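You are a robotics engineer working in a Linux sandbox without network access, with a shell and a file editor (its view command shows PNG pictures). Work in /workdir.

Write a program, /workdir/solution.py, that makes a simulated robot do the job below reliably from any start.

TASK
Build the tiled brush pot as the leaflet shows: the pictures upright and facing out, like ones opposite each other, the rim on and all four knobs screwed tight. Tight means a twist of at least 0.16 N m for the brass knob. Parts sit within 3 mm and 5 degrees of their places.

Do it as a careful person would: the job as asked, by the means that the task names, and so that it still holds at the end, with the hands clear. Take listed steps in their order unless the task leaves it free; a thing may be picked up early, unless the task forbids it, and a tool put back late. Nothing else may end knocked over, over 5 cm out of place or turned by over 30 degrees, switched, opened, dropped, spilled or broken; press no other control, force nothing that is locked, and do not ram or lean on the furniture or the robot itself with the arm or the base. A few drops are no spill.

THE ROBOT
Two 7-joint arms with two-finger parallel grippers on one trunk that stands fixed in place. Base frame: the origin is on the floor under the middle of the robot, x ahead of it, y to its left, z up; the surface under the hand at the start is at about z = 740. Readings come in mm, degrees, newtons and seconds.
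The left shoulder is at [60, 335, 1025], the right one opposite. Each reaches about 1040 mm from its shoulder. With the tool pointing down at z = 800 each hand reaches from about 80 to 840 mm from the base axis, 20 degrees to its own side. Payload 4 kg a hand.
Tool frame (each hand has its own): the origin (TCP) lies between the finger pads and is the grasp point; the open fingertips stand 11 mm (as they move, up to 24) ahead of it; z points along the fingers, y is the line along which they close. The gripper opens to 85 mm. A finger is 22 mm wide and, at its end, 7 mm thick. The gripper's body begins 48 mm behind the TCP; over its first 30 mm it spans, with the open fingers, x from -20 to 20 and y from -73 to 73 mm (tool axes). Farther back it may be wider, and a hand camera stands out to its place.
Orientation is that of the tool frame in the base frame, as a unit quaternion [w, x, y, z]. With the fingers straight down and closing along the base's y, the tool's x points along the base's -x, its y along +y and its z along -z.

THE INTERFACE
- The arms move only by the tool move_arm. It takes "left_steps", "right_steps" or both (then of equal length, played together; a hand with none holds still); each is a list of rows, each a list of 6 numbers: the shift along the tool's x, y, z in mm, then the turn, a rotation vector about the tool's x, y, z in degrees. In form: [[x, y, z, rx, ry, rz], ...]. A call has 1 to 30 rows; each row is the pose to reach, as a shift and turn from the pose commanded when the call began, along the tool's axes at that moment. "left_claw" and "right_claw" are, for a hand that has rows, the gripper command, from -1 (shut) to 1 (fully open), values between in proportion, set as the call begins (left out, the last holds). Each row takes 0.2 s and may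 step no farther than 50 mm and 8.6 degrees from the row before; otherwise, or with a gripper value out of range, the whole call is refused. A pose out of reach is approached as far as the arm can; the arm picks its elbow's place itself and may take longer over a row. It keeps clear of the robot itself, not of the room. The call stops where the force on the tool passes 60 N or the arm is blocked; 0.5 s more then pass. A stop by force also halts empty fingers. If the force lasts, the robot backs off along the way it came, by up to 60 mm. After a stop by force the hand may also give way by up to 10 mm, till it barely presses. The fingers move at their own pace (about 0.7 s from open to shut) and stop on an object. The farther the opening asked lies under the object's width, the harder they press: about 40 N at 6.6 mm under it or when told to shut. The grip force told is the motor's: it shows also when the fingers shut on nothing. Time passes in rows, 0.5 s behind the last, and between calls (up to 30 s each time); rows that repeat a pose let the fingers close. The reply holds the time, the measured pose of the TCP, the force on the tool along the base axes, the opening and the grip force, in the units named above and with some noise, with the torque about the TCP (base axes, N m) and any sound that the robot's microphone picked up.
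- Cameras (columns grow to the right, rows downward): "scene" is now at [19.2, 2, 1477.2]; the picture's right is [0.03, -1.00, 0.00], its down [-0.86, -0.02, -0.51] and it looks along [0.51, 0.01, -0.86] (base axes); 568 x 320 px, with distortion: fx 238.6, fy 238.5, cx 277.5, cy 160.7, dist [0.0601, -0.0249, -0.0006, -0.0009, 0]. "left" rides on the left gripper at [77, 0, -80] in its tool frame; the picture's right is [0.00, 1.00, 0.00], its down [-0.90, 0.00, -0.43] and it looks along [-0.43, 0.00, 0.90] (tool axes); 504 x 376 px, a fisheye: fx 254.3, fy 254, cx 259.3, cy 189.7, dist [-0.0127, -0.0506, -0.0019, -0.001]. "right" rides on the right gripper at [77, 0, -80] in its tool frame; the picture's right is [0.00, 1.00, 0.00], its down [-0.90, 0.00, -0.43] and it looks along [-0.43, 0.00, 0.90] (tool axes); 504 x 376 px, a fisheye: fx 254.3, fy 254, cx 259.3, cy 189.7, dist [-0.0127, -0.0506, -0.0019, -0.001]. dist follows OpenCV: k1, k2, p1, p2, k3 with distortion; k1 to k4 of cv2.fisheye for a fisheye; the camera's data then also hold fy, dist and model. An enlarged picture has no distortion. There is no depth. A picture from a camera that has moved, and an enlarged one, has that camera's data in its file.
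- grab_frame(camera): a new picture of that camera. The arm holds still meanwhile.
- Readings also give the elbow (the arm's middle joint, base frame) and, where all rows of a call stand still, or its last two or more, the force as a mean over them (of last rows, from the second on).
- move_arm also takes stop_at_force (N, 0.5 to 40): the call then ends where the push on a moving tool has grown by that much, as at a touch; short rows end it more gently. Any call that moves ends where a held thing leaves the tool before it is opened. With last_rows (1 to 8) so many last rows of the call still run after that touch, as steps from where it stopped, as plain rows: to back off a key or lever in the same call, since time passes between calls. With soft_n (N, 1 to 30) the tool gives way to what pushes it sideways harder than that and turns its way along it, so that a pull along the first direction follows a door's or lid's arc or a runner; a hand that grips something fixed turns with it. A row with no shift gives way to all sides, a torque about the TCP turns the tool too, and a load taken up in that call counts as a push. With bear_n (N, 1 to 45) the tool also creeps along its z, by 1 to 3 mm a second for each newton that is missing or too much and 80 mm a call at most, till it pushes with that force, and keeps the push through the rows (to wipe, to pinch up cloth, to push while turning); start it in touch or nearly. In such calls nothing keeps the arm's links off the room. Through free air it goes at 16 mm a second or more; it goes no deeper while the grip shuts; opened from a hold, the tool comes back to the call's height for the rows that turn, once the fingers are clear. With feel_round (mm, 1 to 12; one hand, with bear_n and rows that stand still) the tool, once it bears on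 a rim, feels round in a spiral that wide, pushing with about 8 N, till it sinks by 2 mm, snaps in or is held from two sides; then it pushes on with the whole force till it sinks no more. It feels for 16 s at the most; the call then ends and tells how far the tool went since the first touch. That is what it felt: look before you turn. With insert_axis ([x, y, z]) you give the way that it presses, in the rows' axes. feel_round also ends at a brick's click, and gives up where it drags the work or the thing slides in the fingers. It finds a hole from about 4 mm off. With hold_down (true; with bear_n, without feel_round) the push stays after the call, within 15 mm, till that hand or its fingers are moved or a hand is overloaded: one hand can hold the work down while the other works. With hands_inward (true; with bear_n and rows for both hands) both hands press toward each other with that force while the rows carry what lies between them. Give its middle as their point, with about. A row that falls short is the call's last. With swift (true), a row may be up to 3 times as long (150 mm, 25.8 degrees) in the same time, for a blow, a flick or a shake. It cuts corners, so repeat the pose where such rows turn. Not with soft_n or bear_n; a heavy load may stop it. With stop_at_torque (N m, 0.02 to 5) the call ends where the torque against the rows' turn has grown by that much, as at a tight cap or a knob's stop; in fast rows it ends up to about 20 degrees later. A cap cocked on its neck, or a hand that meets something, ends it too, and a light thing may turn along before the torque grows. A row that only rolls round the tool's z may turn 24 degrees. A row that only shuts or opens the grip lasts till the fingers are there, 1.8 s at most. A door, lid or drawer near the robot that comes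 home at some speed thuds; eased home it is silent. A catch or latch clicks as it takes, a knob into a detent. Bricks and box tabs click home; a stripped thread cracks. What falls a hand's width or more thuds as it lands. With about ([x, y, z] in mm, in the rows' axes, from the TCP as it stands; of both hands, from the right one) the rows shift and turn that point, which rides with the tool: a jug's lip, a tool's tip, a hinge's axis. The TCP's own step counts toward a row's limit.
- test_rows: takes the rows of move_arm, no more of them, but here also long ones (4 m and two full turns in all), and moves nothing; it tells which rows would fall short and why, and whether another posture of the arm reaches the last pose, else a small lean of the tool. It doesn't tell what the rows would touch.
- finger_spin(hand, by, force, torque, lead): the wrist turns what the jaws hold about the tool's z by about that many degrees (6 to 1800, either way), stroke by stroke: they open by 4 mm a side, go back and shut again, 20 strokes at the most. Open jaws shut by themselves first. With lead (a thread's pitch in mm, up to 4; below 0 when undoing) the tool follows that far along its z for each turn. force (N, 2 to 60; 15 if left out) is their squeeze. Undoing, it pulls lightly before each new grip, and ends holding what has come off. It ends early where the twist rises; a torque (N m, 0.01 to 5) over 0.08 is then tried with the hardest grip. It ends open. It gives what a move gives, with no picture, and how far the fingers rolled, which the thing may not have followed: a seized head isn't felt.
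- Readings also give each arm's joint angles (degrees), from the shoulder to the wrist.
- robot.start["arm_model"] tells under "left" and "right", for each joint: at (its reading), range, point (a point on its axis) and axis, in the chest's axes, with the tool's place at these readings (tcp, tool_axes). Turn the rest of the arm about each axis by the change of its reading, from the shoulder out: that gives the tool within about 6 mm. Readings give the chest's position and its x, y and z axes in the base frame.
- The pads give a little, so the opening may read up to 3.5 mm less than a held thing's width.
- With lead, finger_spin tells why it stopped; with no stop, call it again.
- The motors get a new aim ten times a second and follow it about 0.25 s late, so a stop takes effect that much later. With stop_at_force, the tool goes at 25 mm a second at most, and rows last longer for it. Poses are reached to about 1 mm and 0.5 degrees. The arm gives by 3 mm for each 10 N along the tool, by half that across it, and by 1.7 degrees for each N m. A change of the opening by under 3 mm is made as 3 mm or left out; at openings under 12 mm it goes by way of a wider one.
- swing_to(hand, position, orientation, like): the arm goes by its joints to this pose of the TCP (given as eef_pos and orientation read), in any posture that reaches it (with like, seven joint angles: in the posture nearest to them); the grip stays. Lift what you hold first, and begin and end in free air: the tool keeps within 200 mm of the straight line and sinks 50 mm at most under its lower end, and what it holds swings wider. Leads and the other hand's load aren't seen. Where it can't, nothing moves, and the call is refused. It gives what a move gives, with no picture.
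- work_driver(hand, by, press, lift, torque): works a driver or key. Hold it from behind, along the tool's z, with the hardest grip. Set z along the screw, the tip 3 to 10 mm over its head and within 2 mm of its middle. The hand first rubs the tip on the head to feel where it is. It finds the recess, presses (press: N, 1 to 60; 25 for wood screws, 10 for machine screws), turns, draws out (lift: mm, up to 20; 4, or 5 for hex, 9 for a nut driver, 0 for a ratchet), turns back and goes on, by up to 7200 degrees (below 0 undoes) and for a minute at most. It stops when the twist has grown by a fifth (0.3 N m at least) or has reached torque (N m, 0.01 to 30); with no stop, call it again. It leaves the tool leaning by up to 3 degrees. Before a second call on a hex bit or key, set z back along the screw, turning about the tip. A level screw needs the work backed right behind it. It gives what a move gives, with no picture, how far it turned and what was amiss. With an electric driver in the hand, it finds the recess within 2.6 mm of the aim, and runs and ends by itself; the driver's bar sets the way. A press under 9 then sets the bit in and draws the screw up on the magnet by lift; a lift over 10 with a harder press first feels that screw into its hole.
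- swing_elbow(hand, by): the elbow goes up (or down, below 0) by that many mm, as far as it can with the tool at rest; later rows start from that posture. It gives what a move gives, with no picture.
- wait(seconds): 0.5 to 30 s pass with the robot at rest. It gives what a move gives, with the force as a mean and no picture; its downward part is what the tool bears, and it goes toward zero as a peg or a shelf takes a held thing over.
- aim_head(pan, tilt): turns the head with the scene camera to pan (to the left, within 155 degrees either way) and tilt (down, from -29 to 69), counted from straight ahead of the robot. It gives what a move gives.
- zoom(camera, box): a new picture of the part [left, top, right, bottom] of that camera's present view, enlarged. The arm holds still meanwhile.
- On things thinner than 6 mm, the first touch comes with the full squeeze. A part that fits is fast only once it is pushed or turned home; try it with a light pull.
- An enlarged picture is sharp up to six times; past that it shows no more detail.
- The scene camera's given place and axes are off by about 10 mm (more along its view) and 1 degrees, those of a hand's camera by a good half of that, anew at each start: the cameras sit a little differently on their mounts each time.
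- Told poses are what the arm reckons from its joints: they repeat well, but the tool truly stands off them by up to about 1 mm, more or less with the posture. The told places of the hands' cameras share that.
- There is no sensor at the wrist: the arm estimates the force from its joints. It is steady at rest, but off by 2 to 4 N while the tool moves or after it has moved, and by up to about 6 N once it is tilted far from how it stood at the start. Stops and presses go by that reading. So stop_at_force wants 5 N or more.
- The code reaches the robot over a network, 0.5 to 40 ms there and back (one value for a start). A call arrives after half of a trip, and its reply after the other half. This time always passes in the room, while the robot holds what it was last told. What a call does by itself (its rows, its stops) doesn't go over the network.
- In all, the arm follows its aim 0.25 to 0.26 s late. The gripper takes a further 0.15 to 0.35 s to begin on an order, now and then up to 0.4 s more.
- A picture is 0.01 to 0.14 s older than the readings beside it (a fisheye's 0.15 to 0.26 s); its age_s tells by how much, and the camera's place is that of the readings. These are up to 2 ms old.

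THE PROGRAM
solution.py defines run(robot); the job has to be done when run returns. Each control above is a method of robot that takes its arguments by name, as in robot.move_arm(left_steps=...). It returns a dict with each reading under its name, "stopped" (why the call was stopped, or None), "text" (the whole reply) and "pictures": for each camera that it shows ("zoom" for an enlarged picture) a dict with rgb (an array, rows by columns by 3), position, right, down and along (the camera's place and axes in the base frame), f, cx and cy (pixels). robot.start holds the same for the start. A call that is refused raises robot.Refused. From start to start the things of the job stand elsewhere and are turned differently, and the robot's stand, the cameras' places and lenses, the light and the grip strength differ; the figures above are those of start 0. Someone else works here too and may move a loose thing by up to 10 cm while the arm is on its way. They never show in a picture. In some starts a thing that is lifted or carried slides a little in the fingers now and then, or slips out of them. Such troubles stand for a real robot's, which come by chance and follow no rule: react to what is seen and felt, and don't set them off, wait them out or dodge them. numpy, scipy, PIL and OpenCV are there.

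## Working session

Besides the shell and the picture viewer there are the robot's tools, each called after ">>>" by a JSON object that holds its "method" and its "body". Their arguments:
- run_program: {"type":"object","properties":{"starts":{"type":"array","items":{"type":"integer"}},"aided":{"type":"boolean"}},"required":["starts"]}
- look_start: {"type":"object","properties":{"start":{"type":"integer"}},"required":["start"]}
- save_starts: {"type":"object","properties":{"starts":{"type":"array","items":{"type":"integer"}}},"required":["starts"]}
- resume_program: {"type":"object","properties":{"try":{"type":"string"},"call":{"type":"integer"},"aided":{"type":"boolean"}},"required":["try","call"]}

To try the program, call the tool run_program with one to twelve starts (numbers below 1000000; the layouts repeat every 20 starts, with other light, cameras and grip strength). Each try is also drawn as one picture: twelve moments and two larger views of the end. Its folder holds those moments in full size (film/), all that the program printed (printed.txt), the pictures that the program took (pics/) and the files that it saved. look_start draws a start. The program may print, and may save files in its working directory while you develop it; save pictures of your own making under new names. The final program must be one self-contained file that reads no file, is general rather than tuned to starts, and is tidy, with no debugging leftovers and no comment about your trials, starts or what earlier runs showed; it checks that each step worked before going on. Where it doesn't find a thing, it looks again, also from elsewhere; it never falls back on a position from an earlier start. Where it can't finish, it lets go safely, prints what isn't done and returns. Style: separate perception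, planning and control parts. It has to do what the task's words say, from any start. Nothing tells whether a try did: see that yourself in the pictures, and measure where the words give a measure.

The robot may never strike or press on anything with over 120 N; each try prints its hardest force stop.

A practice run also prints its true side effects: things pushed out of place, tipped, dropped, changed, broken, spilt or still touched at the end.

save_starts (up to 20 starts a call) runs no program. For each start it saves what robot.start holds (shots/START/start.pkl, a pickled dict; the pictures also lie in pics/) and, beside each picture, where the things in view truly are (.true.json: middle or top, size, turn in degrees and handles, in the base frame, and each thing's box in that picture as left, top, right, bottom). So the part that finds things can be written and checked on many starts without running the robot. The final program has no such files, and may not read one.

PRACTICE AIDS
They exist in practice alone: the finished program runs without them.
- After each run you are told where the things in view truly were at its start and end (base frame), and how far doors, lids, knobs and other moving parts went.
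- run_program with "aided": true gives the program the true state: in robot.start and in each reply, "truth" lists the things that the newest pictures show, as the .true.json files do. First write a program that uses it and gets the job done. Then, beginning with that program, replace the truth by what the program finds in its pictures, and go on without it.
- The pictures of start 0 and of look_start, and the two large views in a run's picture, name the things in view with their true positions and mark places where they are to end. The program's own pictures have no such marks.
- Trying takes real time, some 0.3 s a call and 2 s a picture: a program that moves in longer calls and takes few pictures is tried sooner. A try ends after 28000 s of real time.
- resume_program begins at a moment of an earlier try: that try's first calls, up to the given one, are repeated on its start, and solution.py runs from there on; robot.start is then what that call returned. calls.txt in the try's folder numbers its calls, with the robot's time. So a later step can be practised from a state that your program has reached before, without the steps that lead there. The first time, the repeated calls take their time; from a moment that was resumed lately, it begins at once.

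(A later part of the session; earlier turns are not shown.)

```bash
cd /workdir && cat src/planning.py src/regrip.py
```

```text
# ======================================================================================
# Planning, 1: reach, routes, viewpoints and grasps
# ======================================================================================

SIDES = {'left': 1.0, 'right': -1.0}
WRIST_BACK = 309.5  # from the TCP back to the wrist
UPPER_ARM, FOREARM = 420.8, 314.3
FULL_STRETCH = 726.0  # from shoulder to wrist, a little short of the straight arm
NEAREST_WRIST = 215.0
FULL_BEND = 112.0
CRUISE_Z = 1085.0  # the hand is over everything on the table here
BESIDE_POT = 165.0  # from its middle
STROKE = 270.0  # of the wrist, in screwing


@dataclass
class Handling:
    """How a kind of part is gripped and put in; heights in millimetres."""
    width: float
    opening: float
    look_from: float  # over the grasp
    lift: float  # that frees it from its holder
    slide: float  # that it can make in the fingers without falling out
    entry: float  # over its seat, where it first meets the pot
    hover: float  # over its seat, where it is well above the rods


HANDLING = {
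    'post': Handling(24.0, 46, 52, 35, 30, ROD_TIP - SOCKET_FLOOR, ROD_TIP - SOCKET_FLOOR + 11),
    'tile': Handling(7.0, 30, 54, 40, 29, SOCKET_FLOOR + POST_HEIGHT - PLATE_TOP, ROD_TIP - PLATE_TOP + 11),
    'rim': Handling(25.0, 48, 70, 25, 8, ROD_TIP - RIM_SEAT, ROD_TIP - RIM_SEAT + 15),
    'knob': Handling(21.2, 38, 55, 20, 8, KNOB_SINK, KNOB_SINK + 22),
}


def shoulder(hand):
    return np.array([60.0, SIDES[hand] * 335.0, 1025.0])


def wrist_offset(hand, tool):
    return tool[:3, 3] - WRIST_BACK * tool[:3, 2] - shoulder(hand)


def winding(hand, tool):
    """How far the last joint is turned from its one end, near 0, towards its other, near 340."""
    return (SIDES[hand] * (tool_yaw(tool) - bearing(wrist_offset(hand, tool))) + 10) % 360 - 10


def wound_yaw(hand, tool, wound):
    """The tool's yaw, counted on through full turns, at about that winding."""
    rough = bearing(wrist_offset(hand, tool)) + SIDES[hand] * wound
    return rough + wrap(tool_yaw(tool) - rough)


def wrist_bend(hand, tool):
    """The angle between the forearm and the tool, with the elbow up."""
    offset = wrist_offset(hand, tool)
    stretch, level = np.linalg.norm(offset), np.linalg.norm(offset[:2])
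    droop = np.arccos(np.clip((FOREARM ** 2 + stretch ** 2 - UPPER_ARM ** 2) / (2 * FOREARM * stretch), -1, 1))
    slope = np.arctan2(offset[2], level) - droop
    return np.degrees(np.arccos(np.clip(np.r_[np.cos(slope) * offset[:2] / level, np.sin(slope)] @ tool[:3, 2], -1, 1)))


def strain(hand, tool):
    """How awkward a pose is for an arm: 0 is easy, infinite is out of reach."""
    offset = wrist_offset(hand, tool)
    stretch, level = np.linalg.norm(offset), np.linalg.norm(offset[:2])
    wound = winding(hand, tool)
    if stretch > FULL_STRETCH or level < NEAREST_WRIST or not 10 < wound < 335:
        return np.inf
    bend = wrist_bend(hand, tool)
    if bend > FULL_BEND:
        return np.inf
    excess = [(stretch - 670) / 25, (300 - level) / 50, (abs(wound - 175) - 120) / 25, (bend - 100) / 10, (25 - bend) / 15]
    return float(np.sum(np.maximum(excess, 0) ** 2))


def within_reach(hand, tool, stretch=FULL_STRETCH):
    """The pose, tipped outwards and shifted level towards or away from the shoulder as far as is needed."""
    excess = wrist_bend(hand, tool) - FULL_BEND - 1
    if excess > 0:
        tool = pose(tool[:3, 3], turn(excess * unit(np.cross(wrist_offset(hand, tool), UP))) @ tool[:3, :3])
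    offset = wrist_offset(hand, tool)
    level = np.linalg.norm(offset[:2])
    wanted = np.clip(level, NEAREST_WRIST, np.sqrt(stretch ** 2 - offset[2] ** 2))
    return shifted(tool, np.r_[offset[:2] * (wanted / level - 1), 0])


def line(start, start_yaw, goal, goal_yaw, spacing=4.0):
    """Closely spaced poses after the start, up to the goal."""
    leans = [turn_vector(turn([0, 0, -yaw]) @ tool[:3, :3] @ POINT_DOWN)
             for tool, yaw in ((start, start_yaw), (goal, goal_yaw))]
    shift, swing = goal[:3, 3] - start[:3, 3], goal_yaw - start_yaw
    count = int(max(1, np.ceil(np.linalg.norm(shift) / spacing), np.ceil(np.hypot(swing, np.linalg.norm(leans[1] - leans[0])))))
    return [pose(start[:3, 3] + share * shift,
                 turn([0, 0, start_yaw + share * swing]) @ turn(leans[0] + share * (leans[1] - leans[0])) @ POINT_DOWN)
            for share in np.arange(1, count + 1) / count]


def rows_along(path, step, swing):
    """Poses on a closely spaced path that lie a step or a swing apart, with shorter steps at both ends."""
    moves = [inverse(one) @ other for one, other in zip(path, path[1:])]
    lengths = np.cumsum([0] + [max(np.linalg.norm(move[:3, 3]) / step, np.linalg.norm(turn_vector(move)) / swing)
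                               for move in moves])
    count = int(np.ceil(lengths[-1])) if lengths[-1] > 1 else 0
    places = np.interp((np.arange(count) + 0.5) * lengths[-1] / max(count, 1), lengths, np.arange(len(path)))
    return [path[int(i)] @ pose(share * moves[int(i)][:3, 3], turn(share * turn_vector(moves[int(i)])))
            for share, i in map(np.modf, places)] + path[-1:]


def room(tool, body, solids):
    """The gap between the things on the table and points that ride with the tool."""
    return solids.clearance(transform(tool, body))


def route(hand, start, start_yaw, goal, body, solids, margin):
    """Stretches of poses that take the tool up as far as is needed, across, and down to the goal."""
    def gap_at(tool):
        return min(room(tool, body, solids), transform(tool, body)[:, 2].min() - TABLE_Z)

    def is_clear(tool, wanted):
        places = transform(tool, body[::20])[:, :2]
        return gap_at(tool) >= min(wanted, *(gap - 1 + 0.2 * np.abs(places - end).max() for end, gap in ends))

    goal_yaw = wound_yaw(hand, goal, winding(hand, goal))
    ends = [(transform(tool, body[::20])[:, :2], gap_at(tool)) for tool in (start, goal)]
    for wanted, height in itertools.product((margin, 8, 2), max(start[2, 3], goal[2, 3]) + np.arange(0, 300, 15)):
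        stops = [(start, start_yaw), (goal, goal_yaw)]
        stops[1:1] = [(at_height(tool, height), yaw) for tool, yaw in stops if height - tool[2, 3] > 10]
        stretches = [[within_reach(hand, tool, FULL_STRETCH + 3) for tool in line(*one, *other)]
                     for one, other in zip(stops, stops[1:])]
        if all(is_clear(tool, wanted) for stretch in stretches for tool in stretch[::3]):
            return stretches
    return None


def ranked(options, further_cost):
    """Goes through the possible ones of (cost, option) pairs, the best first.

    The further cost of an option is worked out only when it may matter.
    """
    queue = [(cost, True, i, option) for i, (cost, option) in enumerate(options)]
    heapq.heapify(queue)
    while queue and np.isfinite(queue[0][0]):
        cost, unfinished, i, option = heapq.heappop(queue)
        if unfinished:
            heapq.heappush(queue, (cost + further_cost(option), False, i, option))
        else:
            yield cost, option


def cheapest(options, further_cost):
    return next(ranked(options, further_cost), (np.inf, None))


def rest_pose(hand):
    return tool_pose((420, SIDES[hand] * 540, CRUISE_Z), SIDES[hand] * 70)


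def survey_poses(hand, attempt):
    """High poses from which a hand's camera covers its half of the table; they differ from attempt to attempt."""
    aside = turn(UP * 100 * attempt) @ (45 * bool(attempt), 0, 0)
    places = [aside + (x, SIDES[hand] * y, CRUISE_Z) for x, y in ((450, 380), (620, 330), (600, 60), (440, 60))]
    return [within_reach(hand, tool_pose(place, bearing(place - shoulder(hand)) + SIDES[hand] * 20)) for place in places]


def circling_poses(hand, base):
    """Poses from which the camera sees the pot's base from all round."""
    above = transform(base.pose, UP * 205)
    poses = []
    for wound, lean, ahead in ((20, 0, -15), (100, 0, 25), (180, 20, 25), (260, 0, -5), (325, -10, 25)):
        tool = tool_pose(above, bearing(above - shoulder(hand)) + SIDES[hand] * wound, lean)
        poses.append(within_reach(hand, at_height(tool @ pose((ahead, 0, 0)), above[2]), 712))
    return poses


def glancing_poses(hand, point):
    """Poses over a point and round about it, from which the camera sees what is near."""
    middle = np.r_[point[:2], max(point[2] + 30, 1000)]
    return [within_reach(hand, tool_pose(middle + turn([0, 0, yaw]) @ (40, 0, 0), yaw), 712)
            for yaw in bearing(middle - shoulder(hand)) + SIDES[hand] * np.array([50, 130, 210, 290])]


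def viewpoint(arms, eye, targets, busy_hand, others=()):
    """The arm and the pose that best show the targets from about the eye, and the cost."""
    options = []
    for arm, yaw, lean in itertools.product(arms, range(0, 360, 15), (0, 15, -15)):
        tool = tool_pose((0, 0, 0), yaw, lean)
        wanted = shifted(tool, eye - (tool @ arm.lens.mount)[:3, 3])
        tool = within_reach(arm.hand, wanted, 700)
        cost = strain(arm.hand, tool) + abs(lean) / 30 + flat_distance(tool, wanted) / 30 + (arm.hand != busy_hand)
        options.append((cost, (arm, tool)))
    solids = Solids(others)
    blocked = np.mean(solids.hide(targets, eye, 0.0)) if others else 0.0

    def further_cost(option):
        arm, tool = option
        if room(tool, arm.body, solids) < 15:
            return np.inf
        return 20 * np.mean(~arm.lens.sees(tool, targets, arm.occluders(tool)))

    cost, best = cheapest(options, further_cost)
    return cost + 10 * blocked, best


def close_viewpoints(arms, part, busy_hand, others):
    """Three arms and poses that show a part from different sides."""
    headings = range(0, 360, 40)
    eyes = [np.r_[part.middle[:2], max(1020, part.corners[:, 2].max() + 160)] + turn(UP * heading) @ (110, 0, 0)
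            for heading in headings]
    choices = [viewpoint(arms, eye, part.skin[::3], busy_hand, others) for eye in eyes]

    def cost(trio):
        apart = min(abs(wrap(headings[a] - headings[b])) for a, b in itertools.combinations(trio, 2))
        return sum(choices[i][0] for i in trio) + (120 - apart) / 12

    best = [choices[i][1] for i in min(itertools.combinations(range(len(eyes)), 3), key=cost) if choices[i][1]]
    return sorted(best, key=lambda option: (option[0].hand != busy_hand, winding(option[0].hand, option[1])))


def pose_beside_pot(arm, hover, base, solids):
    """A low pose that a part from afar can be carried to before it is lifted over the pot, or None."""
    away = (arm.pose - base.pose)[:2, 3]
    if np.linalg.norm(away) < BESIDE_POT:
        return None
    place = np.r_[base.pose[:2, 3] + BESIDE_POT * unit(away), arm.pose[2, 3]]
    options = [pose(place + UP * rise, hover[:3, :3]) for rise in range(15, 100, 15)]
    return next((tool for tool in options if strain(arm.hand, tool) < 10 and room(tool, arm.body, solids) > 32), None)


def sighting_pose(arm, hover, base):
    """A pose from which the nearest rods' tips show past the gripper and its load, even if that has slid down."""
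    hover = raised(hover, 0.7 * HANDLING[arm.load.kind].slide)
    tips = transform(base.pose, [(x, y, ROD_TIP) for x, y in CORNERS])
    needed = 1 + 2 * (np.linalg.norm((tips - arm.carried(hover)[0].middle)[:, :2], axis=1) < 55)
    back = -unit(hover[:3, 0] * (1, 1, 0))
    distances = (0,) if arm.load.kind == 'knob' else (0, 20, 40, 60)
    options = [within_reach(arm.hand, shifted(hover, back * distance), 722) for distance in distances]
    return max(options, key=lambda tool: needed @ arm.lens.sees(tool, tips, arm.occluders(tool)))


def grasps(part):
    """(Cost, tool pose in the part's frame) for the ways to grip an upright part."""
    tip = fingertip_reach(HANDLING[part.kind].width)
    result = []
    for lean in (0, 15, -15) if part.kind == 'knob' else (0, 15, 30, -15):
        low_corner = pose((5 * np.sign(lean), 0, -tip))
        height = 1.5 + 6 * abs(np.sin(np.radians(lean)))
        if part.kind == 'post':
            tools = [tool_pose((0, 0, POST_HEIGHT - 11), yaw, lean) for yaw in range(0, 360, 90)]
        elif part.kind == 'tile':
            tools = [tool_pose((0, 0, TILE_HEIGHT - 7), yaw, lean) for yaw in (0, 180)]
        elif part.kind == 'rim':
            tools = [upright(0, 0, 0, side) @ tool_pose((0, 47.5, height), yaw, lean) @ low_corner
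                     for side in range(0, 360, 90) for yaw in (0, 180)]
        else:
            tools = [tool_pose((0, 0, height), yaw, lean) @ low_corner for yaw in range(0, 360, 30)]
        result += [(abs(lean) / 10 + (lean < 0), tool) for tool in tools]
    return result


@dataclass
class Transfer:
    hand: str
    part: Part
    grasp: np.ndarray
    place: int
    seat: np.ndarray


def crowding(tool, kind, height, solids):
    """How tight it is for the open gripper at a pose and on its way down there."""
    body = gripper_shape(HANDLING[kind].opening).skin
    gap = min(room(raised(tool, up), body, solids) for up in np.linspace(0, height, 4))
    return np.inf if gap < 4 else (max(0, 20 - gap) / 7) ** 2


def plan_transfer(parts, place, base, others, busy_hand, whim):
    """The easiest way to bring one of the parts to a place in the pot, and its cost."""
    kind = parts[0].kind
    handling = HANDLING[kind]
    options = []
    for part, hand in itertools.product(parts, SIDES):
        for cost, grasp in grasps(part):
            pick = part.pose @ grasp
            cost += whim() + (hand != busy_hand) + strain(hand, raised(pick, handling.look_from)) + 0.2 * strain(hand, pick)
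            for seat in seats(kind, place) if np.isfinite(cost) else ():
                put = base.pose @ seat @ grasp
                swing = abs(winding(hand, put) - winding(hand, pick)) / 300
                options.append((cost + swing + strain(hand, raised(put, handling.hover)) + 0.2 * strain(hand, put),
                                Transfer(hand, part, grasp, place, seat)))
    solids = {part: Solids([other for other in others if other is not part]) for part in parts}
    at_pick = {}

    def further_cost(transfer):
        part, grasp = transfer.part, transfer.grasp
        key = (part, grasp.tobytes())
        if key not in at_pick:
            at_pick[key] = crowding(part.pose @ grasp, kind, handling.look_from, solids[part])
        if np.isinf(at_pick[key]):
            return np.inf
        return at_pick[key] + 0.3 * crowding(base.pose @ transfer.seat @ grasp, kind, handling.hover, solids[part])

    return cheapest(options, further_cost)


def groove_entry(hand, tile, seat):
    """Tool poses that lead a tilted tile into its grooves, one corner after the other.

    The first corner is held over its groove, dipped in and pushed to the groove's end; then the tile is set upright.
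    """
    def poses(side):
        corner = pose((side * SIZES['tile'][0] / 2, 0, 0))
        return [seat @ pose((side * along, 0, HANDLING['tile'].entry - depth)) @ corner
                @ pose(rotation=turn([0, side * tilt, 0])) @ inverse(corner) @ inverse(tile.pose)
                for along, depth, tilt in ((-2.5, -3, 7), (-2.5, 4.5, 7), (2.5, 4.5, 7), (2.5, 4.5, 0), (2.5, 12, 0))]

    return min(poses(1), poses(-1), key=lambda tools: strain(hand, tools[0]))


def centred_in_fingers(held, grasp):
    """A part's pose in the tool frame once the fingers have drawn it to their middle."""
    return shifted(held, (0, -(held @ grasp)[1, 3], 0))


def screwing_poses(hand, knob):
    """The tool's poses at the start and end of a long tightening stroke on a knob that sits on a rod."""
    tool = knob.pose @ tool_pose((0, 0, 2.5 + fingertip_reach(HANDLING['knob'].width)), 0)
    middle = bearing(wrist_offset(hand, tool)) + SIDES[hand] * 172
    return [tool_pose(tool[:3, 3], middle + side * STROKE / 2) for side in (1, -1)]


def plan_screwing(arms, knob, busy_hand):
    """The arm that best reaches a knob on the pot, and its stroke."""
    strokes = [(arm, screwing_poses(arm.hand, knob)) for arm in arms]
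    return min(strokes, key=lambda option: (option[0].hand != busy_hand)
               + strain(option[0].hand, raised(option[1][0], HANDLING['knob'].look_from)))


# ======================================================================================
# Planning, 2: standing up a part that has fallen
# ======================================================================================

MOST_TILT = 62.0  # of the tool
FINGER_ROOM = 10.0  # how much wider than the part the fingers open
APPROACH = 45.0
LAID_DOWN = 8.0  # the cost of leaving a part lying, to be stood up with another grip
TABLE_SPOTS = list(itertools.product(range(430, 721, 58), range(-480, 401, 55)))

# Patches that the pads can take: a frame whose y axis is the closing line, the width, and half sizes along x and z
PATCHES = {
    'post': [(upright(0, 0, z, yaw), 24.0, 12, 15) for z in (18, 52, 87) for yaw in (0, 90)],
    'tile': [(upright(x, 0, z), 7.0, 14, 14) for x, z in itertools.product((-23, 0, 23), (14, 50, 84)) if x or z != 50]
    + [(upright(0, 0, z, 90), 74.5, 3.5, 12) for z in (20, 50, 80)],
    'rim': [(upright(0, 0, 0, side) @ pose((0, 47.5, 6)), 25.0, 15, 6) for side in range(0, 360, 90)],
    'knob': [(upright(0, 0, 8.7, yaw), 21.2, 2.9, 4.6) for yaw in range(0, 180, 30)],
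}
LYING_TURNS = {'post': range(0, 360, 90), 'tile': range(0, 360, 90), 'rim': (), 'knob': range(0, 360, 30)}
HARMLESS_DROP = {'post': 0.0, 'tile': 0.0, 'rim': 0.0, 'knob': 2.5}


@dataclass
class Regrip:
    hand: str
    width: float
    grasp: np.ndarray
    rest: np.ndarray = None


def on_table(part, rotation):
    """The part's pose, turned that way, with its middle over the origin and its lowest point on the table."""
    turned = part.at(pose(rotation=rotation))
    lowest = transform(turned.pose, part.shape.points)[:, 2].min()
    return pose((*-turned.middle[:2], TABLE_Z - lowest), rotation)


def resting_ways(part):
    """(Cost, pose) for standing upright, for lying with the top towards -x and for standing on the head."""
    lying = [(LAID_DOWN, turn([0, 0, -90]) @ turn([90, 0, 0]) @ turn(UP * yaw)) for yaw in LYING_TURNS[part.kind]]
    ways = [(0.0, np.eye(3)), *lying, (2 * LAID_DOWN, turn([180, 0, 0]))]
    return [(cost, on_table(part, rotation)) for cost, rotation in ways]


def headroom(tool, width):
    """How far the gripper stays over the table, with more to spare the farther back it is."""
    body = gripper_shape(width).skin
    spare = 0.1 * np.maximum(fingertip_reach(width) - 12 - body[:, 2], 0)
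    return float(np.min(transform(tool, body)[:, 2] - spare)) - TABLE_Z


def slanting_grasps(part):
    """(Cost, width, tool pose in the part's frame) for grips that suit the part as it lies and some way to rest it."""
    offsets = np.array(list(itertools.product(range(-12, 13, 2), [0], range(-7, 19))), float)
    ways = resting_ways(part)
    for (frame, width, half_x, half_z), angle, roll in itertools.product(PATCHES[part.kind], range(0, 360, 15), (0, 180)):
        tip = fingertip_reach(width)
        aimed = backed(frame @ pose(rotation=turn([0, angle, 0]) @ turn(UP * roll)), tip)
        pick = part.pose @ aimed
        if tool_tilt(pick) > MOST_TILT:
            continue
        grid = list(itertools.product(np.linspace(-half_x, half_x, 9), [0], np.linspace(-half_z, half_z, 9)))
        patch = transform(inverse(aimed) @ frame, grid) - offsets[:, None]
        areas = 4 * half_x * half_z * np.mean((np.abs(patch[..., 0]) < 11) & (patch[..., 2] < tip), axis=1)
        areas[headroom(pick, width) + offsets @ pick[2, :3] < 1] = 0
        lever = np.linalg.norm(transform(part.pose, frame[:3, 3]) - part.middle)
        for _, rest in ways:
            put = rest @ aimed
            if tool_tilt(put) <= MOST_TILT:
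                usable = areas * (headroom(put, width) + offsets @ put[2, :3] > 1 - HARMLESS_DROP[part.kind])
                merit = usable - 0.3 * np.linalg.norm(offsets, axis=1)
                for best in {np.argmax(merit * (offsets[:, 2] <= depth)) for depth in (np.inf, -1, -7)}:
                    if usable[best] > 15:
                        cost = 40 / usable[best] + lever / 60 + (tool_tilt(pick) / 50) ** 2
                        yield cost, width, aimed @ pose(offsets[best])
                if usable.max() > 15:
                    break


def tightness(tool, width, solids):
    """How tight it is for the opened gripper on its way down and along its fingers to a pose."""
    body = gripper_shape(min(width + FINGER_ROOM, 85)).skin
    way = [backed(tool, back) for back in np.linspace(0, APPROACH, 4)]
    gap = min(room(one, body, solids) for one in way + [raised(way[-1], up) for up in (35, 70, 110)])
    return np.inf if gap < 1.5 else (max(0, 20 - gap) / 10) ** 2


def free_spots(others):
    """(Cost, place) for the spots on the table that have room round them."""
    solids = Solids(others)
    gaps = [solids.clearance(np.array([(x, y, TABLE_Z + 5)]), 130) for x, y in TABLE_SPOTS]
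    return [(((130 - gap) / 40) ** 2, np.array([x, y, TABLE_Z])) for (x, y), gap in zip(TABLE_SPOTS, gaps) if gap > 40]


def plan_rests(hand, tool, held, width, spots, solids):
    """Goes through (cost, pose) for putting down a part that is held at a pose, the best first."""
    grasp, options = inverse(held.pose), []
    for way_cost, way in resting_ways(held):
        tilt = tool_tilt(way @ grasp)
        if tilt > MOST_TILT + 4 or headroom(way @ grasp, width) < -0.5 - HARMLESS_DROP[held.kind]:
            continue
        for (cost, spot), yaw in itertools.product(spots, range(-45, 46, 30) if way_cost else range(0, 360, 30)):
            rest = upright(*spot[:2], 0, bearing(spot - shoulder(hand)) + yaw) @ way
            cost += way_cost + (tilt / 50) ** 2 + flat_distance(rest, tool) / 400
            options.append((cost, rest))

    def further_cost(rest):
        put = rest @ grasp
        cost = strain(hand, put) + strain(hand, raised(put, 60)) + abs(winding(hand, put) - winding(hand, tool)) / 300
        if np.isinf(cost) or solids.clearance(held.at(rest).skin) < 15:
            return np.inf
        return cost + tightness(put, width, solids)

    return ranked(options, further_cost)


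def plan_regrips(part, others, whim):
    """Goes through the ways to take a part from where it lies and put it down better, the best first."""
    spots, solids, with_part = free_spots(others), Solids(others), Solids([part, *others])
    options = []
    for (cost, width, grasp), hand in itertools.product(slanting_grasps(part), SIDES):
        pick = part.pose @ grasp
        cost += whim() + strain(hand, pick) + strain(hand, backed(pick, APPROACH))
        options.append((cost, Regrip(hand, width, grasp)))

    def further_cost(plan):
        pick = part.pose @ plan.grasp
        if np.isinf(tightness(pick, plan.width, with_part)):
            return np.inf
        cost, plan.rest = next(plan_rests(plan.hand, pick, part.at(inverse(plan.grasp)), plan.width, spots, solids),
                               (np.inf, None))
        return cost + tightness(pick, plan.width, solids)

    return (plan for _, plan in ranked(options, further_cost))


def rest_as_held(hand, part, spots):
    """Where to lower a part just as it is held, if there is no better way to put it down."""
    spot = min(spots, key=lambda option: option[0] + np.linalg.norm(option[1] - shoulder(hand)) / 100)[1]
    return shifted(on_table(part, part.pose[:3, :3]), (*spot[:2], 0))
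```

```bash
cd /workdir && cat src/control.py src/debug.py
```

```text
# ======================================================================================
# Control: moving one arm, gripping and taking pictures
# ======================================================================================

ROWS_PER_CALL = 28
ROW_SWING = 7.4
ROW_ROLL = 12.0


class Mishap(Exception):
    """A step did not go as planned; the table has to be looked at anew."""


class Refusal(Mishap):
    """The robot would not take a call, and nothing has moved."""


class Link:
    """The robot and its newest readings."""

    def __init__(self, robot):
        self.robot = robot
        self.readings = robot.start

    def call(self, name, **arguments):
        try:
            reply = getattr(self.robot, name)(**arguments)
        except self.robot.Refused as refusal:
            raise Refusal(f'{name} was refused: {refusal}') from refusal
        if 'left_eef_pos' in reply:
            self.readings = reply
        return reply


class Arm:
    def __init__(self, link, hand):
        self.link, self.hand = link, hand
        self.lens = Lens(link.readings['pictures'][hand], self.pose)
        self.load = None  # the held part, posed in the tool frame
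        self.gripped = None  # the same, as it was before any sliding
        self.lost = None  # where the last part was let go of or lost

    def reading(self, name):
        return self.link.readings[f'{self.hand}_{name}']

    @property
    def pose(self):
        w, x, y, z = self.reading('orientation')
        return pose(self.reading('eef_pos'), Rotation.from_quat([x, y, z, w]).as_matrix())

    @property
    def yaw(self):
        return wound_yaw(self.hand, self.pose, 180 - self.reading('joint angles')[6])

    @property
    def opening(self):
        return self.reading('grip_width')

    def gripper(self, tool=None):
        return Part('gripper', self.pose if tool is None else tool, gripper_shape(round(self.opening)))

    def carried(self, tool=None):
        """The held part in the base frame, as a list of one or none."""
        return [self.load.at((self.pose if tool is None else tool) @ self.load.pose)] if self.load else []

    def occluders(self, tool=None):
        return [self.gripper(tool), *self.carried(tool)]

    @property
    def body(self):
        """Points on the gripper and its load, in the tool frame."""
        return np.concatenate([transform(part.pose, part.shape.skin) for part in self.occluders(np.eye(4))])

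    def rows(self, poses):
        steps = [inverse(self.pose) @ tool for tool in poses]
        return {f'{self.hand}_steps': [[float(value) for value in np.r_[step[:3, 3], turn_vector(step)]] for step in steps]}

    def send(self, poses, **options):
        """One call through the poses; tells why it was stopped, if it was."""
        stopped = self.link.call('move_arm', **self.rows(poses), **options)['stopped']
        if self.load and (self.opening < 2.5 or 'left the tool' in (stopped or '')):
            kind = self.load.kind
            self.release(HANDLING[kind].opening)
            raise Mishap(f'the {kind} slipped out of the fingers')
        return stopped

    def can_reach(self, goals):
        """Whether the joints would let the arm go through the poses in turn."""
        poses, yaw = [self.pose], self.yaw
        for goal in goals:
            goal_yaw = wound_yaw(self.hand, goal, winding(self.hand, goal))
            poses += rows_along([poses[-1], *line(poses[-1], yaw, goal, goal_yaw)], 200.0, 60.0)
            yaw = goal_yaw
        try:
            return 'every row is in reach' in self.link.call('test_rows', **self.rows(poses[1:]))['text']
        except Refusal:
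            return False

    def follow(self, path, step, still=0, **options):
        """Go along closely spaced poses, in as many calls as that takes."""
        rows = rows_along([self.pose, *path], step, ROW_SWING)
        size = int(np.ceil(len(rows) / np.ceil(len(rows) / ROWS_PER_CALL)))
        for first in range(0, len(rows), size):
            pause = rows[-1:] * still if first + size >= len(rows) else []
            stopped = self.send(rows[first:first + size] + pause, **options)
            if stopped:
                return stopped
        return None

    def glide(self, goal, step=20.0, still=0, **options):
        """A straight move."""
        path = line(self.pose, self.yaw, goal, self.yaw + wrap(tool_yaw(goal) - self.yaw), step / 4)
        return self.follow(path, step, still, **options)

    def feel_to(self, goal, force, step):
        """A slow straight move that ends at a touch; tells whether there was one.

        The force reading drifts as the arm moves, so a touch counts only if the tool then gets no farther.
        """
        for _ in range(6):
            before = self.pose
            if not self.glide(goal, step, stop_at_force=force):
                return False
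            if self.miss(before)[0] < 1.5:
                break
            step = 2.0 if self.reading('force')[2] > force / 2 else step
            if self.reading('force')[2] > 2 * force:
                break
        return True

    def miss(self, goal):
        return difference(goal, self.pose)

    def travel(self, goal, solids, still=2):
        """A move through free air, over whatever is in the way."""
        stretches = route(self.hand, self.pose, self.yaw, goal, self.body, solids, 32 if self.load else 20)
        if stretches is None:
            raise Mishap(f'there is no clear way for the {self.hand} arm')
        for stretch in stretches:
            sinks = self.pose[2, 3] - stretch[-1][2, 3] > 2 * flat_distance(self.pose, stretch[-1])
            stopped = self.follow(stretch, 25.0 if sinks else 42.0, still if stretch is stretches[-1] else 0)
            distance, angle = self.miss(stretch[-1])
            if stopped or distance > 8 or angle > 4:
                raise Mishap(f'the {self.hand} arm did not arrive: {stopped or "out of reach"}')

    def home_in(self, goal, point):
        """Come down on a pose till a point that rides with the tool is right over its place."""
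        for _ in range(4):
            self.glide(goal, step=10.0)
            if np.linalg.norm((transform(self.pose, point) - transform(goal, point))[:2]) < 0.5:
                return

    def set_opening(self, width):
        if abs(width - self.opening) > 3:
            self.send([self.pose], **{f'{self.hand}_claw': float(np.clip(width / 42.5 - 1, -1, 1))})

    def take(self, part, grasp, width):
        """Come in along the fingers from just short of a grasp and shut them on the part."""
        goal, opening = part.pose @ grasp, self.opening
        if self.feel_to(goal, 8.0, 5.0) and self.miss(goal)[0] > 3:
            self.glide(backed(goal, APPROACH))
            raise Mishap(f'the fingers met something on the way to the {part.kind}')
        self.set_opening(0)
        if abs(self.opening - width) > 2:
            self.set_opening(opening)
            self.glide(backed(goal, APPROACH))
            raise Mishap(f'the fingers did not shut on the {part.kind}')
        self.load = self.gripped = part.at(centred_in_fingers(inverse(self.pose) @ part.pose, grasp))

    def release(self, width):
        self.lost, self.load = self.carried()[0], None
        self.set_opening(width)

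    def roll(self, goal, degrees, **options):
        """Turn about the tool's own axis, by about that much, while drifting to the goal."""
        path = line(self.pose, self.yaw, goal, self.yaw + degrees + wrap(tool_yaw(goal) - self.yaw - degrees))
        return self.send(rows_along([self.pose, *path], 10.0, ROW_ROLL), **options)

    def spin(self, degrees, torque):
        """Let the wrist turn what is between the fingers; tells how far it rolled and whether it reached the torque."""
        reply = self.link.call('finger_spin', hand=self.hand, by=degrees, torque=torque, lead=1.0)
        return reply['fingers rolled'], 'torque' in (reply['stopped'] or '')

    def grip_flats(self):
        """Try the grip at several turns of the wrist, and take it where the fingers shut farthest."""
        opening, tries = self.opening, []
        for tool in [self.pose @ upright(0, 0, 0, angle) for angle in range(0, 48, 8)]:
            self.glide(tool)
            self.set_opening(0)
            tries.append((self.opening, tool))
            self.set_opening(opening)
        self.home_in(min(reversed(tries), key=lambda one: one[0])[1], np.zeros(3))
        self.set_opening(0)

    def twist(self, degrees, push):
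        """Press along the fingers, which keeps the work from sliding, and turn them clockwise."""
        angles = [0.0] * 8 + list(np.linspace(0, degrees, 6)) + [degrees]
        self.send([self.pose @ upright(0, 0, 0, angle) for angle in angles], bear_n=push)
        self.send([backed(self.pose, 0.3 * push)])

    @property
    def is_contorted(self):
        joints = self.reading('joint angles')
        return abs(joints[0]) > 105 or joints[1] < -5 or abs(joints[2]) > 125 or abs(joints[4]) > 120 or joints[5] < 0

    @property
    def is_askew(self):
        """Whether the elbow has drifted from its place over the line from shoulder to wrist."""
        joints = self.reading('joint angles')
        return joints[1] < 0 or abs(joints[2]) > 45

    def swing(self, goal):
        """Go by the joints to a pose in free air, arriving with the elbow up; stay if that cannot be done."""
        x, y, z, w = Rotation.from_matrix(goal[:3, :3]).as_quat()
        heading = -SIDES[self.hand] * bearing(wrist_offset(self.hand, goal))
        like = [heading, 20, 0, 90, 0, 70, 180 - winding(self.hand, goal)]
        with contextlib.suppress(Refusal):
            self.link.call('swing_to', hand=self.hand, position=goal[:3, 3].tolist(),
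                           orientation=[float(value) for value in (w, x, y, z)], like=[float(value) for value in like])

    def snap(self, box, occluders):
        return self.lens.view(self.link.call('zoom', camera=self.hand, box=box)['pictures']['zoom'], occluders)

    def picture_of(self, parts, margin, occluders):
        points = np.concatenate([transform(part.pose, part.shape.points) for part in parts])
        seen = self.lens.sees(self.pose, points, occluders)
        return self.snap(self.lens.box_around(self.pose, points[seen] if seen.any() else points, margin), occluders)

    def look_at(self, parts, margin):
        """An enlarged picture of what the gripper and its load leave in sight of the parts."""
        return self.picture_of(parts, margin, self.occluders())

    def check_load(self):
        """See how the held part lies in the fingers now; it may have slid down since it was gripped."""
        gripped = self.pose @ self.gripped.pose
        guesses = self.carried() + [self.load.at(raised(gripped, -slide))
                                    for slide in np.arange(0, HANDLING[self.load.kind].slide, 7)]
        seen = match_held(guesses, self.picture_of(guesses, 10, [self.gripper()]), self.pose)
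        if seen.found:
            self.load = self.load.at(inverse(self.pose) @ seen.motion @ self.pose @ self.load.pose)
        return seen.found


# ---- development only ----
import pickle, time, traceback, sys
np.set_printoptions(precision=1, suppress=True, linewidth=200)
LOG = open('log.txt', 'w'); STATE = dict(t=0, truth=[], views=[], fits=[], link=None, n=0)
KIND = {'pot base': 'base', 'grooved post': 'post', 'tall fish tile': 'tile', 'tall flower tile': 'tile', 'square rim': 'rim', 'brass knob': 'knob', 'peg stand': 'stand', 'tile rack': 'rack'}
def log(*a): print(f"[{STATE['n']}|{STATE['t']:.0f}]", *a, file=LOG, flush=True)
_print = print
def print(*a, **k):
    if 'file' not in k: log('PRINT', *a); a = (f"[{STATE['n']}|{STATE['t']:.0f}]",) + a
    _print(*a, **k)
def near(r, p):
    ts = [t for t in r.get('truth') or [] if KIND.get(t['name']) in ('post', 'tile', 'rim', 'knob') and np.linalg.norm(t['centre'][:2] - p[:2]) < (55 if 'rim' in t['name'] else 14) and abs(t['centre'][2] - p[2]) < 70]
    t = min(ts, key=lambda t: np.linalg.norm(t['centre'] - p)) if ts else None
    base = [b['yaw'] for b in r.get('truth') or [] if b['name'] == 'pot base']
    return f"| {KIND[t['name']]} {t['centre'] - p} z{t['foot_top_z'][0]:.0f} y{t['yaw']:.0f} t{t['tilt']} base{base}" if t else ''
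_call = Link.call
def call(self, name, **k):
    r = _call(self, name, **k); STATE['n'] += 1
    STATE['t'] = self.readings['t']
    if r.get('truth'): STATE['truth'] = r['truth']
    extra = [l[:170] for l in r['text'].split('\n') if not l.startswith(('t:', 'left_', 'right_', 'chest', 'head ', 'left joints', 'right joints', 'truth')) and 'times; it has' not in l and 'changed by as much' not in l]
    hand = k.get('hand') or ('left' if 'left_steps' in k else 'right' if 'right_steps' in k else None)
    if hand and 'left_eef_pos' in r:
        g = lambda n: np.array(r[f'{hand}_{n}'])
        log('     ', name[:6], hand[0], len(k.get(hand + '_steps', [])), {a: b for a, b in k.items() if 'steps' not in a and a not in ('hand', 'like', 'position', 'orientation')}, g('eef_pos'), 'F', g('force'), 'w', g('grip_width'), 'g', g('grip_force').round(), 'j', g('joint angles').astype(int), 'Mz', g('moment')[2], 'STOP' if r['stopped'] else '', near(r, g('eef_pos')))
    if extra: log('   !', name, extra)
    return r
Link.call = call
_snap = Arm.snap
def snap(self, box, occ):
    v = _snap(self, box, occ); v.id = len(STATE['views'])
    STATE['views'].append(dict(png=cv2.imencode('.jpg', v.image.astype(np.uint8), [cv2.IMWRITE_JPEG_QUALITY, 97, cv2.IMWRITE_JPEG_SAMPLING_FACTOR, cv2.IMWRITE_JPEG_SAMPLING_FACTOR_444])[1], camera=v.camera, focal=v.focal, centre=v.centre, tool=self.pose, hand=self.hand, width=self.opening,
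        load=[(p.kind, p.pose) for p in occ[1:]], truth=STATE['truth'], n=STATE['n'], t=STATE['t'], ref=v if v.id < 20 else None))
    return v
Arm.snap = snap
_match = match
def vid(v): return v.id if hasattr(v, 'id') else next((i for i, s in enumerate(STATE['views']) if s['ref'] and s['ref'].image is v.image), -1)
def match(parts, views, slack, others=(), frame=None, **k):
    m = _match(parts, views, slack, others, frame, **k)
    p = parts[0]; q = p.at(m.motion @ p.pose); note = ''
    ts = [t for t in STATE['truth'] if KIND.get(t['name']) == p.kind]
    if ts and len(views) == 1:
        t = min(ts, key=lambda t: np.linalg.norm(t['centre'] - q.middle)); note = f"vs truth {q.middle - t['centre']} yaw {wrap(yaw_of(q.pose) - t['yaw']):.1f}"
    who = sys._getframe(1).f_code.co_name; who = {'match_near_first': sys._getframe(2).f_code.co_name, '<genexpr>': sys._getframe(3).f_code.co_name + '/' + sys._getframe(4).f_code.co_name, 'fitted': sys._getframe(2).f_code.co_name}.get(who, who)
    log(f"  fit#{len(STATE['fits'])} {who} {p.kind}x{len(parts)} v{vid(views[0])}x{len(views)} s{m.support:.2f} n{m.count} d{q.middle - p.middle} r{turn_vector(m.motion)}", note)
    STATE['fits'].append(dict(who=who, parts=[(a.kind, a.pose.copy()) for a in parts], views=[vid(v) for v in views], slack=slack, others=[(a.kind, a.pose.copy()) for a in others if a.kind in SHAPES], frame=frame, motion=m.motion, support=m.support))
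    return m
def traced(cls, name, show=lambda *a: ''):
    f = getattr(cls, name); static = isinstance(cls.__dict__[name], staticmethod)
    def g(*a, **k):
        log('>', name, show(*a)); r = f(*a, **k); log('<', name, r if isinstance(r, (bool, np.bool_)) else ''); return r
    setattr(cls, name, staticmethod(g) if static else g)
for n in ('take_stock', 'calibrate', 'inspect'): traced(Bench, n)
traced(Bench, 'search', lambda s, k, v: (k, s.missing(k)))
show = lambda p: f"{p.kind} {p.picture} {p.middle} tilt {tilt_of(p.pose):.0f}"
traced(Bench, 'examine', lambda s, p: show(p))
traced(Builder, 'set_right', lambda s, p: show(p))
traced(Builder, 'put_down')
_rec = recognise
def recognise(g, v, o):
    p = _rec(g, v, o); ts = [t for t in STATE['truth'] if KIND.get(t['name']) == g.kind]
    t = min(ts, key=lambda t: np.linalg.norm(t['centre'] - (p or g).middle)) if ts else None
    log('REC', show(p) if p else None, [x.id for x in v], '| truth', t and (t['name'], t['centre'], t['tilt'], t['yaw'])); return p
traced(Builder, 'do_step', lambda s, *a: a)
traced(Builder, 'pick', lambda s, t: (t.hand, t.part.kind, t.part.pose[:3, 3], t.place, 'tilt', round(tilt_of(t.grasp @ pose(rotation=POINT_DOWN)))))
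traced(Builder, 'mount')
traced(Builder, 'screw', lambda s, p: (p, s.knobs[p]))
_lower = Builder.lower
def lower(arm, seat, nudges):
    r = _lower(arm, seat, nudges); log('GAP', arm.load.kind, r, round(arm.carried()[0].pose[2, 3] - seat[2, 3], 1), len(nudges)); return r
Builder.lower = staticmethod(lower)
_home = Arm.home_in
def home_in(self, goal, point):
    _home(self, goal, point); log('   homed', transform(self.pose, point) - transform(goal, point), 'ang', turn_vector(self.pose @ inverse(goal)))
Arm.home_in = home_in
_run = run
def run(robot):
    STATE['truth'] = robot.start.get('truth') or []
    try: _run(robot)
    except Exception: log(traceback.format_exc()); _print(traceback.format_exc()[-900:])
    for v in STATE['views']:
        r = v.pop('ref')
        if r: v['camera'] = r.camera
    pickle.dump(dict(views=STATE['views'], fits=STATE['fits']), open('dbg.pkl', 'wb'))
    _print('end t', STATE['t'], 'calls', STATE['n'], 'pictures', len(STATE['views']), 'cpu', round(time.process_time()), 'MB', __import__('resource').getrusage(0).ru_maxrss // 1000)
_linit = Link.__init__
def linit(self, robot):
    _linit(self, robot)
    self.readings = dict(self.readings); self.readings['pictures'] = {h: self.readings['pictures'].get(h) or robot.grab_frame(camera=h)['pictures'][h] for h in SIDES}
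Link.__init__ = linit
```

```bash
cd /workdir && cat src/edges.py
```

```text
# ======================================================================================
# Perception, 1: matching a part's edges with pictures
# ======================================================================================

# How far a part may be from where it is expected: along x, y, z, then about x, y, z
ON_TABLE = (6.0, 6.0, 0.7, 0.1, 0.1, 4.0)
UNMOVED = (2.0, 2.0, 0.7, 0.1, 0.1, 1.0)
IN_HOLDER = (4.0, 4.0, 1.0, 1.0, 1.0, 4.0)
IN_FINGERS = (1.2, 1.0, 3.0, 0.5, 0.7, 0.7)
SLIPPED = (3.0, 1.0, 7.0, 2.0, 3.0, 1.5)
ON_ROD = (1.5, 1.5, 2.0, 2.0, 2.0, 4.0)
ANY_WAY = (6.0, 6.0, 5.0, 1.0, 1.0, 3.0)

# Brightness and two colour differences; wood and table often differ only in colour
CONTRASTS = np.array([[0.3, 0.5, 0.2], [0.8, 0.0, -0.8], [0.4, -0.8, 0.4]])


@dataclass(eq=False)
class View:
    """An undistorted picture from a hand's camera."""
    image: np.ndarray
    camera: np.ndarray
    focal: float
    centre: np.ndarray
    hand: list  # the gripper and its load

    @property
    def eye(self):
        return self.camera[:3, 3]

    def project(self, points):
        """Pixel positions, and whether they are in the picture."""
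        local = transform(inverse(self.camera), points)
        pixels = self.focal * local[..., :2] / np.maximum(local[..., 2:], 1.0) + self.centre
        size = np.array(self.image.shape[1::-1])
        return pixels, (local[..., 2] > 1) & np.all((pixels > 1) & (pixels < size - 2), axis=-1)

    def sample(self, points, layer=None):
        """Values of the picture, or of a layer of the same size, at a two-dimensional array of points."""
        pixels = self.project(points)[0].astype(np.float32)
        return cv2.remap(self.image if layer is None else layer, pixels[..., 0], pixels[..., 1],
                         cv2.INTER_LINEAR, borderMode=cv2.BORDER_REPLICATE)

    def shows(self, points, others=()):
        return self.project(points)[1] & ~Solids([*self.hand, *others]).hide(points, self.eye, 0.5)


class Lens:
    """A hand's fisheye camera: where it sits on the tool and what it can see."""

    def __init__(self, picture, tool):
        self.mount = inverse(tool) @ self.told_pose(picture)
        self.error = np.eye(4)
        self.focal, self.centre = picture['f'], np.array([picture['cx'], picture['cy']])
        self.distortion = np.array(picture['dist'])
        self.size = np.array(picture['rgb'].shape[1::-1])

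    @staticmethod
    def told_pose(picture):
        axes = np.column_stack([picture[name] for name in ('right', 'down', 'along')])
        return pose(picture['position'], Rotation.from_matrix(axes).as_matrix())

    def pixels(self, tool, points):
        local = transform(inverse(tool @ self.mount @ self.error), points)
        radius = np.linalg.norm(local[:, :2], axis=1, keepdims=True)
        angle = np.minimum(np.arctan2(radius, local[:, 2:]), 1.2)
        angle = angle * (1 + angle ** (2 * np.arange(1, 5)) @ self.distortion[:4, None])
        return self.centre + self.focal * angle * unit(local[:, :2])

    def sees(self, tool, points, others):
        pixels = self.pixels(tool, points)
        inside = np.all((pixels > 5) & (pixels < self.size - 5) & (np.abs(pixels - self.centre) < 190), axis=1)
        return inside & ~Solids(others).hide(points, (tool @ self.mount @ self.error)[:3, 3], 0.5)

    def box_around(self, tool, points, margin):
        """The piece of the picture that holds the points, with a margin in millimetres."""
        around = (points[:, None] + margin * np.r_[np.eye(3), -np.eye(3)]).reshape(-1, 3)
        pixels = np.clip(self.pixels(tool, around), np.maximum(self.centre - 190, 0), np.minimum(self.centre + 190, self.size))
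        half = min(max(42, np.ptp(pixels, axis=0).max() / 2), self.size.min() / 2)
        middle = np.clip((pixels.min(0) + pixels.max(0)) / 2, half, self.size - half)
        return [int(value) for value in np.r_[middle - half, middle + half]]

    def view(self, picture, hand):
        return View(picture['rgb'].astype(np.float32), self.told_pose(picture) @ self.error, picture['f'],
                    np.array([picture['cx'], picture['cy']]), hand)


@dataclass
class Edges:
    """Visible edge points, and the contrast met at a row of offsets across each of them."""
    points: np.ndarray
    normals: np.ndarray
    grain: np.ndarray  # millimetres per pixel
    offsets: np.ndarray
    contrast: np.ndarray

    @property
    def tolerance(self):
        return np.hypot(0.25, 0.8 * self.grain)

    def slopes(self, frame):
        """How far each point moves across its edge for each small shift and turn of the frame."""
        points, normals = transform(inverse(frame), self.points), self.normals @ frame[:3, :3]
        return np.c_[normals, np.radians(np.cross(points, normals))]

    def nearest(self, expected, spread):
        """Offset and contrast of the best edge near the expected offset."""
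        c = self.contrast
        peaks = (c[:, 1:-1] >= c[:, :-2]) & (c[:, 1:-1] > c[:, 2:])
        nearness = np.exp(-0.5 * ((self.offsets[1:-1] - expected[:, None]) / spread[:, None]) ** 2)
        best = np.argmax(peaks * c[:, 1:-1] * nearness, axis=1) + 1
        rows = np.arange(len(c))
        before, at, after = (c[rows, best + k] for k in (-1, 0, 1))
        between = np.clip(0.5 * (before - after) / np.minimum(before - 2 * at + after, -1e-6), -0.5, 0.5)
        return self.offsets[best] + between * (self.offsets[1] - self.offsets[0]), at * peaks[rows, best - 1]

    def support(self, expected):
        """How much more contrast lies at the expected offsets than a little beside them."""
        agreement = []
        for aside in (0.0, -2.5, 2.5):
            aim = expected + aside * self.tolerance
            offsets, contrast = self.nearest(aim, self.tolerance)
            agreement.append(np.mean(contrast * np.exp(-0.5 * ((offsets - aim) / (0.8 * self.tolerance)) ** 2)))
        return float(agreement[0] - np.mean(agreement[1:]))


@dataclass
class Match:
    motion: np.ndarray  # takes the parts from where they were expected to where they are
    support: float  # how clearly the pictures show their edges there, from about 0 to 1
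    count: int

    @property
    def found(self):
        return self.support > 0.25


def visible_edges(parts, view, others):
    points = np.concatenate([transform(part.pose, part.shape.points) for part in parts])
    tangents = np.concatenate([part.shape.tangents @ part.pose[:3, :3].T for part in parts])
    faces = np.concatenate([part.shape.faces @ part.pose[:3, :3].T for part in parts])
    sharp = np.concatenate([part.shape.sharp for part in parts])
    sight = unit(view.eye - points)
    facing = np.einsum('nkj,nj->nk', faces, sight) > 0
    normals = np.cross(tangents, sight)
    keep = np.where(sharp, facing.any(1), facing[:, 0] != facing[:, 1]) & (np.linalg.norm(normals, axis=1) > 0.15)
    keep[keep] = view.shows(points[keep], others) & ~Solids(parts).hide(points[keep], view.eye, -0.4)
    return points[keep], unit(normals[keep]), np.cross(sight, unit(normals))[keep]


def read_edges(parts, views, others, reach):
    offsets = np.linspace(-reach, reach, 81)
    step = offsets[1] - offsets[0]
    rows = []
    for view in views:
        points, normals, tangents = visible_edges(parts, view, others)
        if len(points) == 0:
            continue
        grain = transform(inverse(view.camera), points)[:, 2] / view.focal
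        across = points[:, None] + offsets[:, None] * normals[:, None]
        colours = np.mean([view.sample(across + (k * grain[:, None] * tangents)[:, None]) for k in (-2, 0, 2)], axis=0)
        blur = max(0.8, np.median(grain) / step, 0.1 / step)
        change = ndimage.gaussian_filter1d(colours @ CONTRASTS.T, blur, axis=1, order=1, mode='nearest')
        level = ndimage.gaussian_filter1d(colours.mean(2), 6 * blur, axis=1, mode='nearest')
        strength = np.linalg.norm(change, axis=2) * blur / (level + 25)
        strength = np.maximum(strength - 0.7 * ndimage.gaussian_filter1d(strength, 4 * blur, axis=1, mode='nearest'), 0)
        rows.append((points, normals, grain, strength / (strength + 0.02)))
    if not rows:
        return None
    points, normals, grain, contrast = (np.concatenate(column) for column in zip(*rows))
    return Edges(points, normals, grain, offsets, contrast)


def search_motion(edges, frame, slack, so_far, scales):
    """The motion, within the slack, that lays the edges on the most contrast; searched ever more finely."""
    random = np.random.default_rng(0)
    chosen = random.permutation(len(edges.points))[:400]
    slopes, contrast = edges.slopes(frame)[chosen], edges.contrast[chosen]
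    step = edges.offsets[1] - edges.offsets[0]
    best = np.zeros((1, 6))
    for scale in scales:
        spread = np.linalg.inv(6 * slopes.T @ slopes / len(slopes) / scale ** 2 + np.diag(slack ** -2))
        tries = best[random.integers(len(best), size=2000)] + random.multivariate_normal(np.zeros(6), spread, 2000)
        tries = np.r_[best, tries]
        smooth = ndimage.gaussian_filter1d(contrast, max(0.7, min(1.5, 0.25 * scale) / step), axis=1, mode='constant')
        smooth = np.pad(smooth, ((0, 0), (1, 1)))
        columns = np.clip(np.rint((tries @ slopes.T - edges.offsets[0]) / step).astype(int) + 1, 0, smooth.shape[1] - 1)
        likelihood = np.exp(-0.01 * np.sum(((so_far + tries) / slack) ** 2, axis=1))
        best = tries[np.argsort(-smooth[np.arange(len(slopes)), columns].mean(1) * likelihood)[:30]]
    return best[0]


def refine_motion(edges, frame, slack, so_far):
    """A robust least-squares step onto the nearest edges, and how well it lands on them."""
    slopes, tolerance = edges.slopes(frame), edges.tolerance
    motion = np.zeros(6)
    for spread in (1.5, 1.0, 1.0):
        offsets, contrast = edges.nearest(slopes @ motion, 1.5 * spread * tolerance)
        misfit = (offsets - slopes @ motion) / tolerance
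        weights = contrast / (1 + (misfit / spread) ** 2) ** 2 / tolerance ** 2 * min(1.0, 100 / len(offsets))
        motion = np.linalg.solve(slopes.T @ (weights[:, None] * slopes) + np.diag(slack ** -2),
                                 slopes.T @ (weights * offsets) - so_far / slack ** 2)
    return motion, edges.support(slopes @ motion)


def support(parts, views, others):
    """How clearly the views show the parts' edges just where they are."""
    edges = read_edges(parts, views, others, 3.5)
    return edges.support(np.zeros(len(edges.points))) if edges else 0.0


def match(parts, views, slack, others=(), frame=None):
    """Move the parts as one body, about the frame, till their edges lie on those in the views."""
    slack = np.array(slack, float)
    frame = pose(parts[0].middle, parts[0].pose[:3, :3]) if frame is None else frame
    step, clearness, edges = np.zeros(6), 0.0, None
    for reach, scales in ((2.5 * slack[:3].max() + 2, (30, 3, 1.5, 0.8)), (3.5, (1.2, 0.8, 0.5, 0.25)), (3.5, None)):
        moved = frame @ pose(step[:3], turn(step[3:]))
        edges = read_edges([part.at(moved @ inverse(frame) @ part.pose) for part in parts], views, others, reach)
        if edges is None or len(edges.points) < 15:
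            return Match(np.eye(4), 0.0, 0)
        pivot = pose(moved[:3, 3], frame[:3, :3])
        if scales:
            step = step + search_motion(edges, pivot, slack, step, scales)
        else:
            change, clearness = refine_motion(edges, pivot, slack, step)
            step = step + change
    return Match(frame @ pose(step[:3], turn(step[3:])) @ inverse(frame), clearness, len(edges.points))


def clearest(matches):
    """The first of the matches, unless a later one is clearly better."""
    best = None
    for seen in matches:
        if best is None or seen.support > best.support + 0.06:
            best = seen
    return best


def match_near_first(parts, views, slacks, others=(), frame=None):
    return clearest(match(parts, views, slack, others, frame) for slack in slacks)


def match_held(guesses, view, tool):
    """The motion from the first guess to where the view shows a held part, which may be near any of the guesses."""
    def near(guess, slack):
        seen = match([guess], [view], slack, frame=tool)
        return replace(seen, motion=seen.motion @ guess.pose @ inverse(guesses[0].pose))

    others = [near(guess, SLIPPED) for guess in guesses]
    return clearest([near(guesses[0], IN_FINGERS), max(others, key=lambda seen: seen.support)])


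def camera_error(views, poses):
    """How a camera really sits against its told place, from the poses that it saw of the pot's base."""
    centre = pose(UP * ROD_TIP / 2)

    def misfit(guess):
        error, base = pose(guess[:3], turn(guess[3:6])), upright(*guess[6:]) @ centre
        rows = [guess[:3] / 6, guess[3:6] / 1.0, [(guess[8] - TABLE_Z) / 0.3]]
        for view, seen in zip(views, poses):
            off = inverse(base) @ view.camera @ error @ inverse(view.camera) @ seen @ centre
            rows += [off[:3, 3] / 0.5, turn_vector(off) / 0.15]
        return np.concatenate(rows)

    start = np.r_[np.zeros(6), poses[0][:2, 3], TABLE_Z, yaw_of(poses[0])]
    result = least_squares(misfit, start, loss='soft_l1')
    return pose(result.x[:3], turn(result.x[3:6])), upright(*result.x[6:]), float(np.sqrt(np.mean(result.fun ** 2)))


def calibration(views, base, others):
    """A camera's error and the true pose of the base, from views all round it; None if they do not agree.

    What the first views tell of the error helps to find the base in the others.
    """
    error, misfit, poses = np.eye(4), np.inf, {}
    for view in views + views:
        corrected = replace(view, camera=view.camera @ error)
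        seen = match([base], [corrected], ANY_WAY, others)
        poses.pop(view, None)
        if seen.found:
            poses[view] = view.camera @ inverse(corrected.camera) @ seen.motion @ base.pose
            error, base_pose, misfit = camera_error(list(poses), list(poses.values()))
            base = base.at(base_pose)
    return (error, base.pose) if len(poses) >= len(views) - 1 and misfit < 1.5 else None
```

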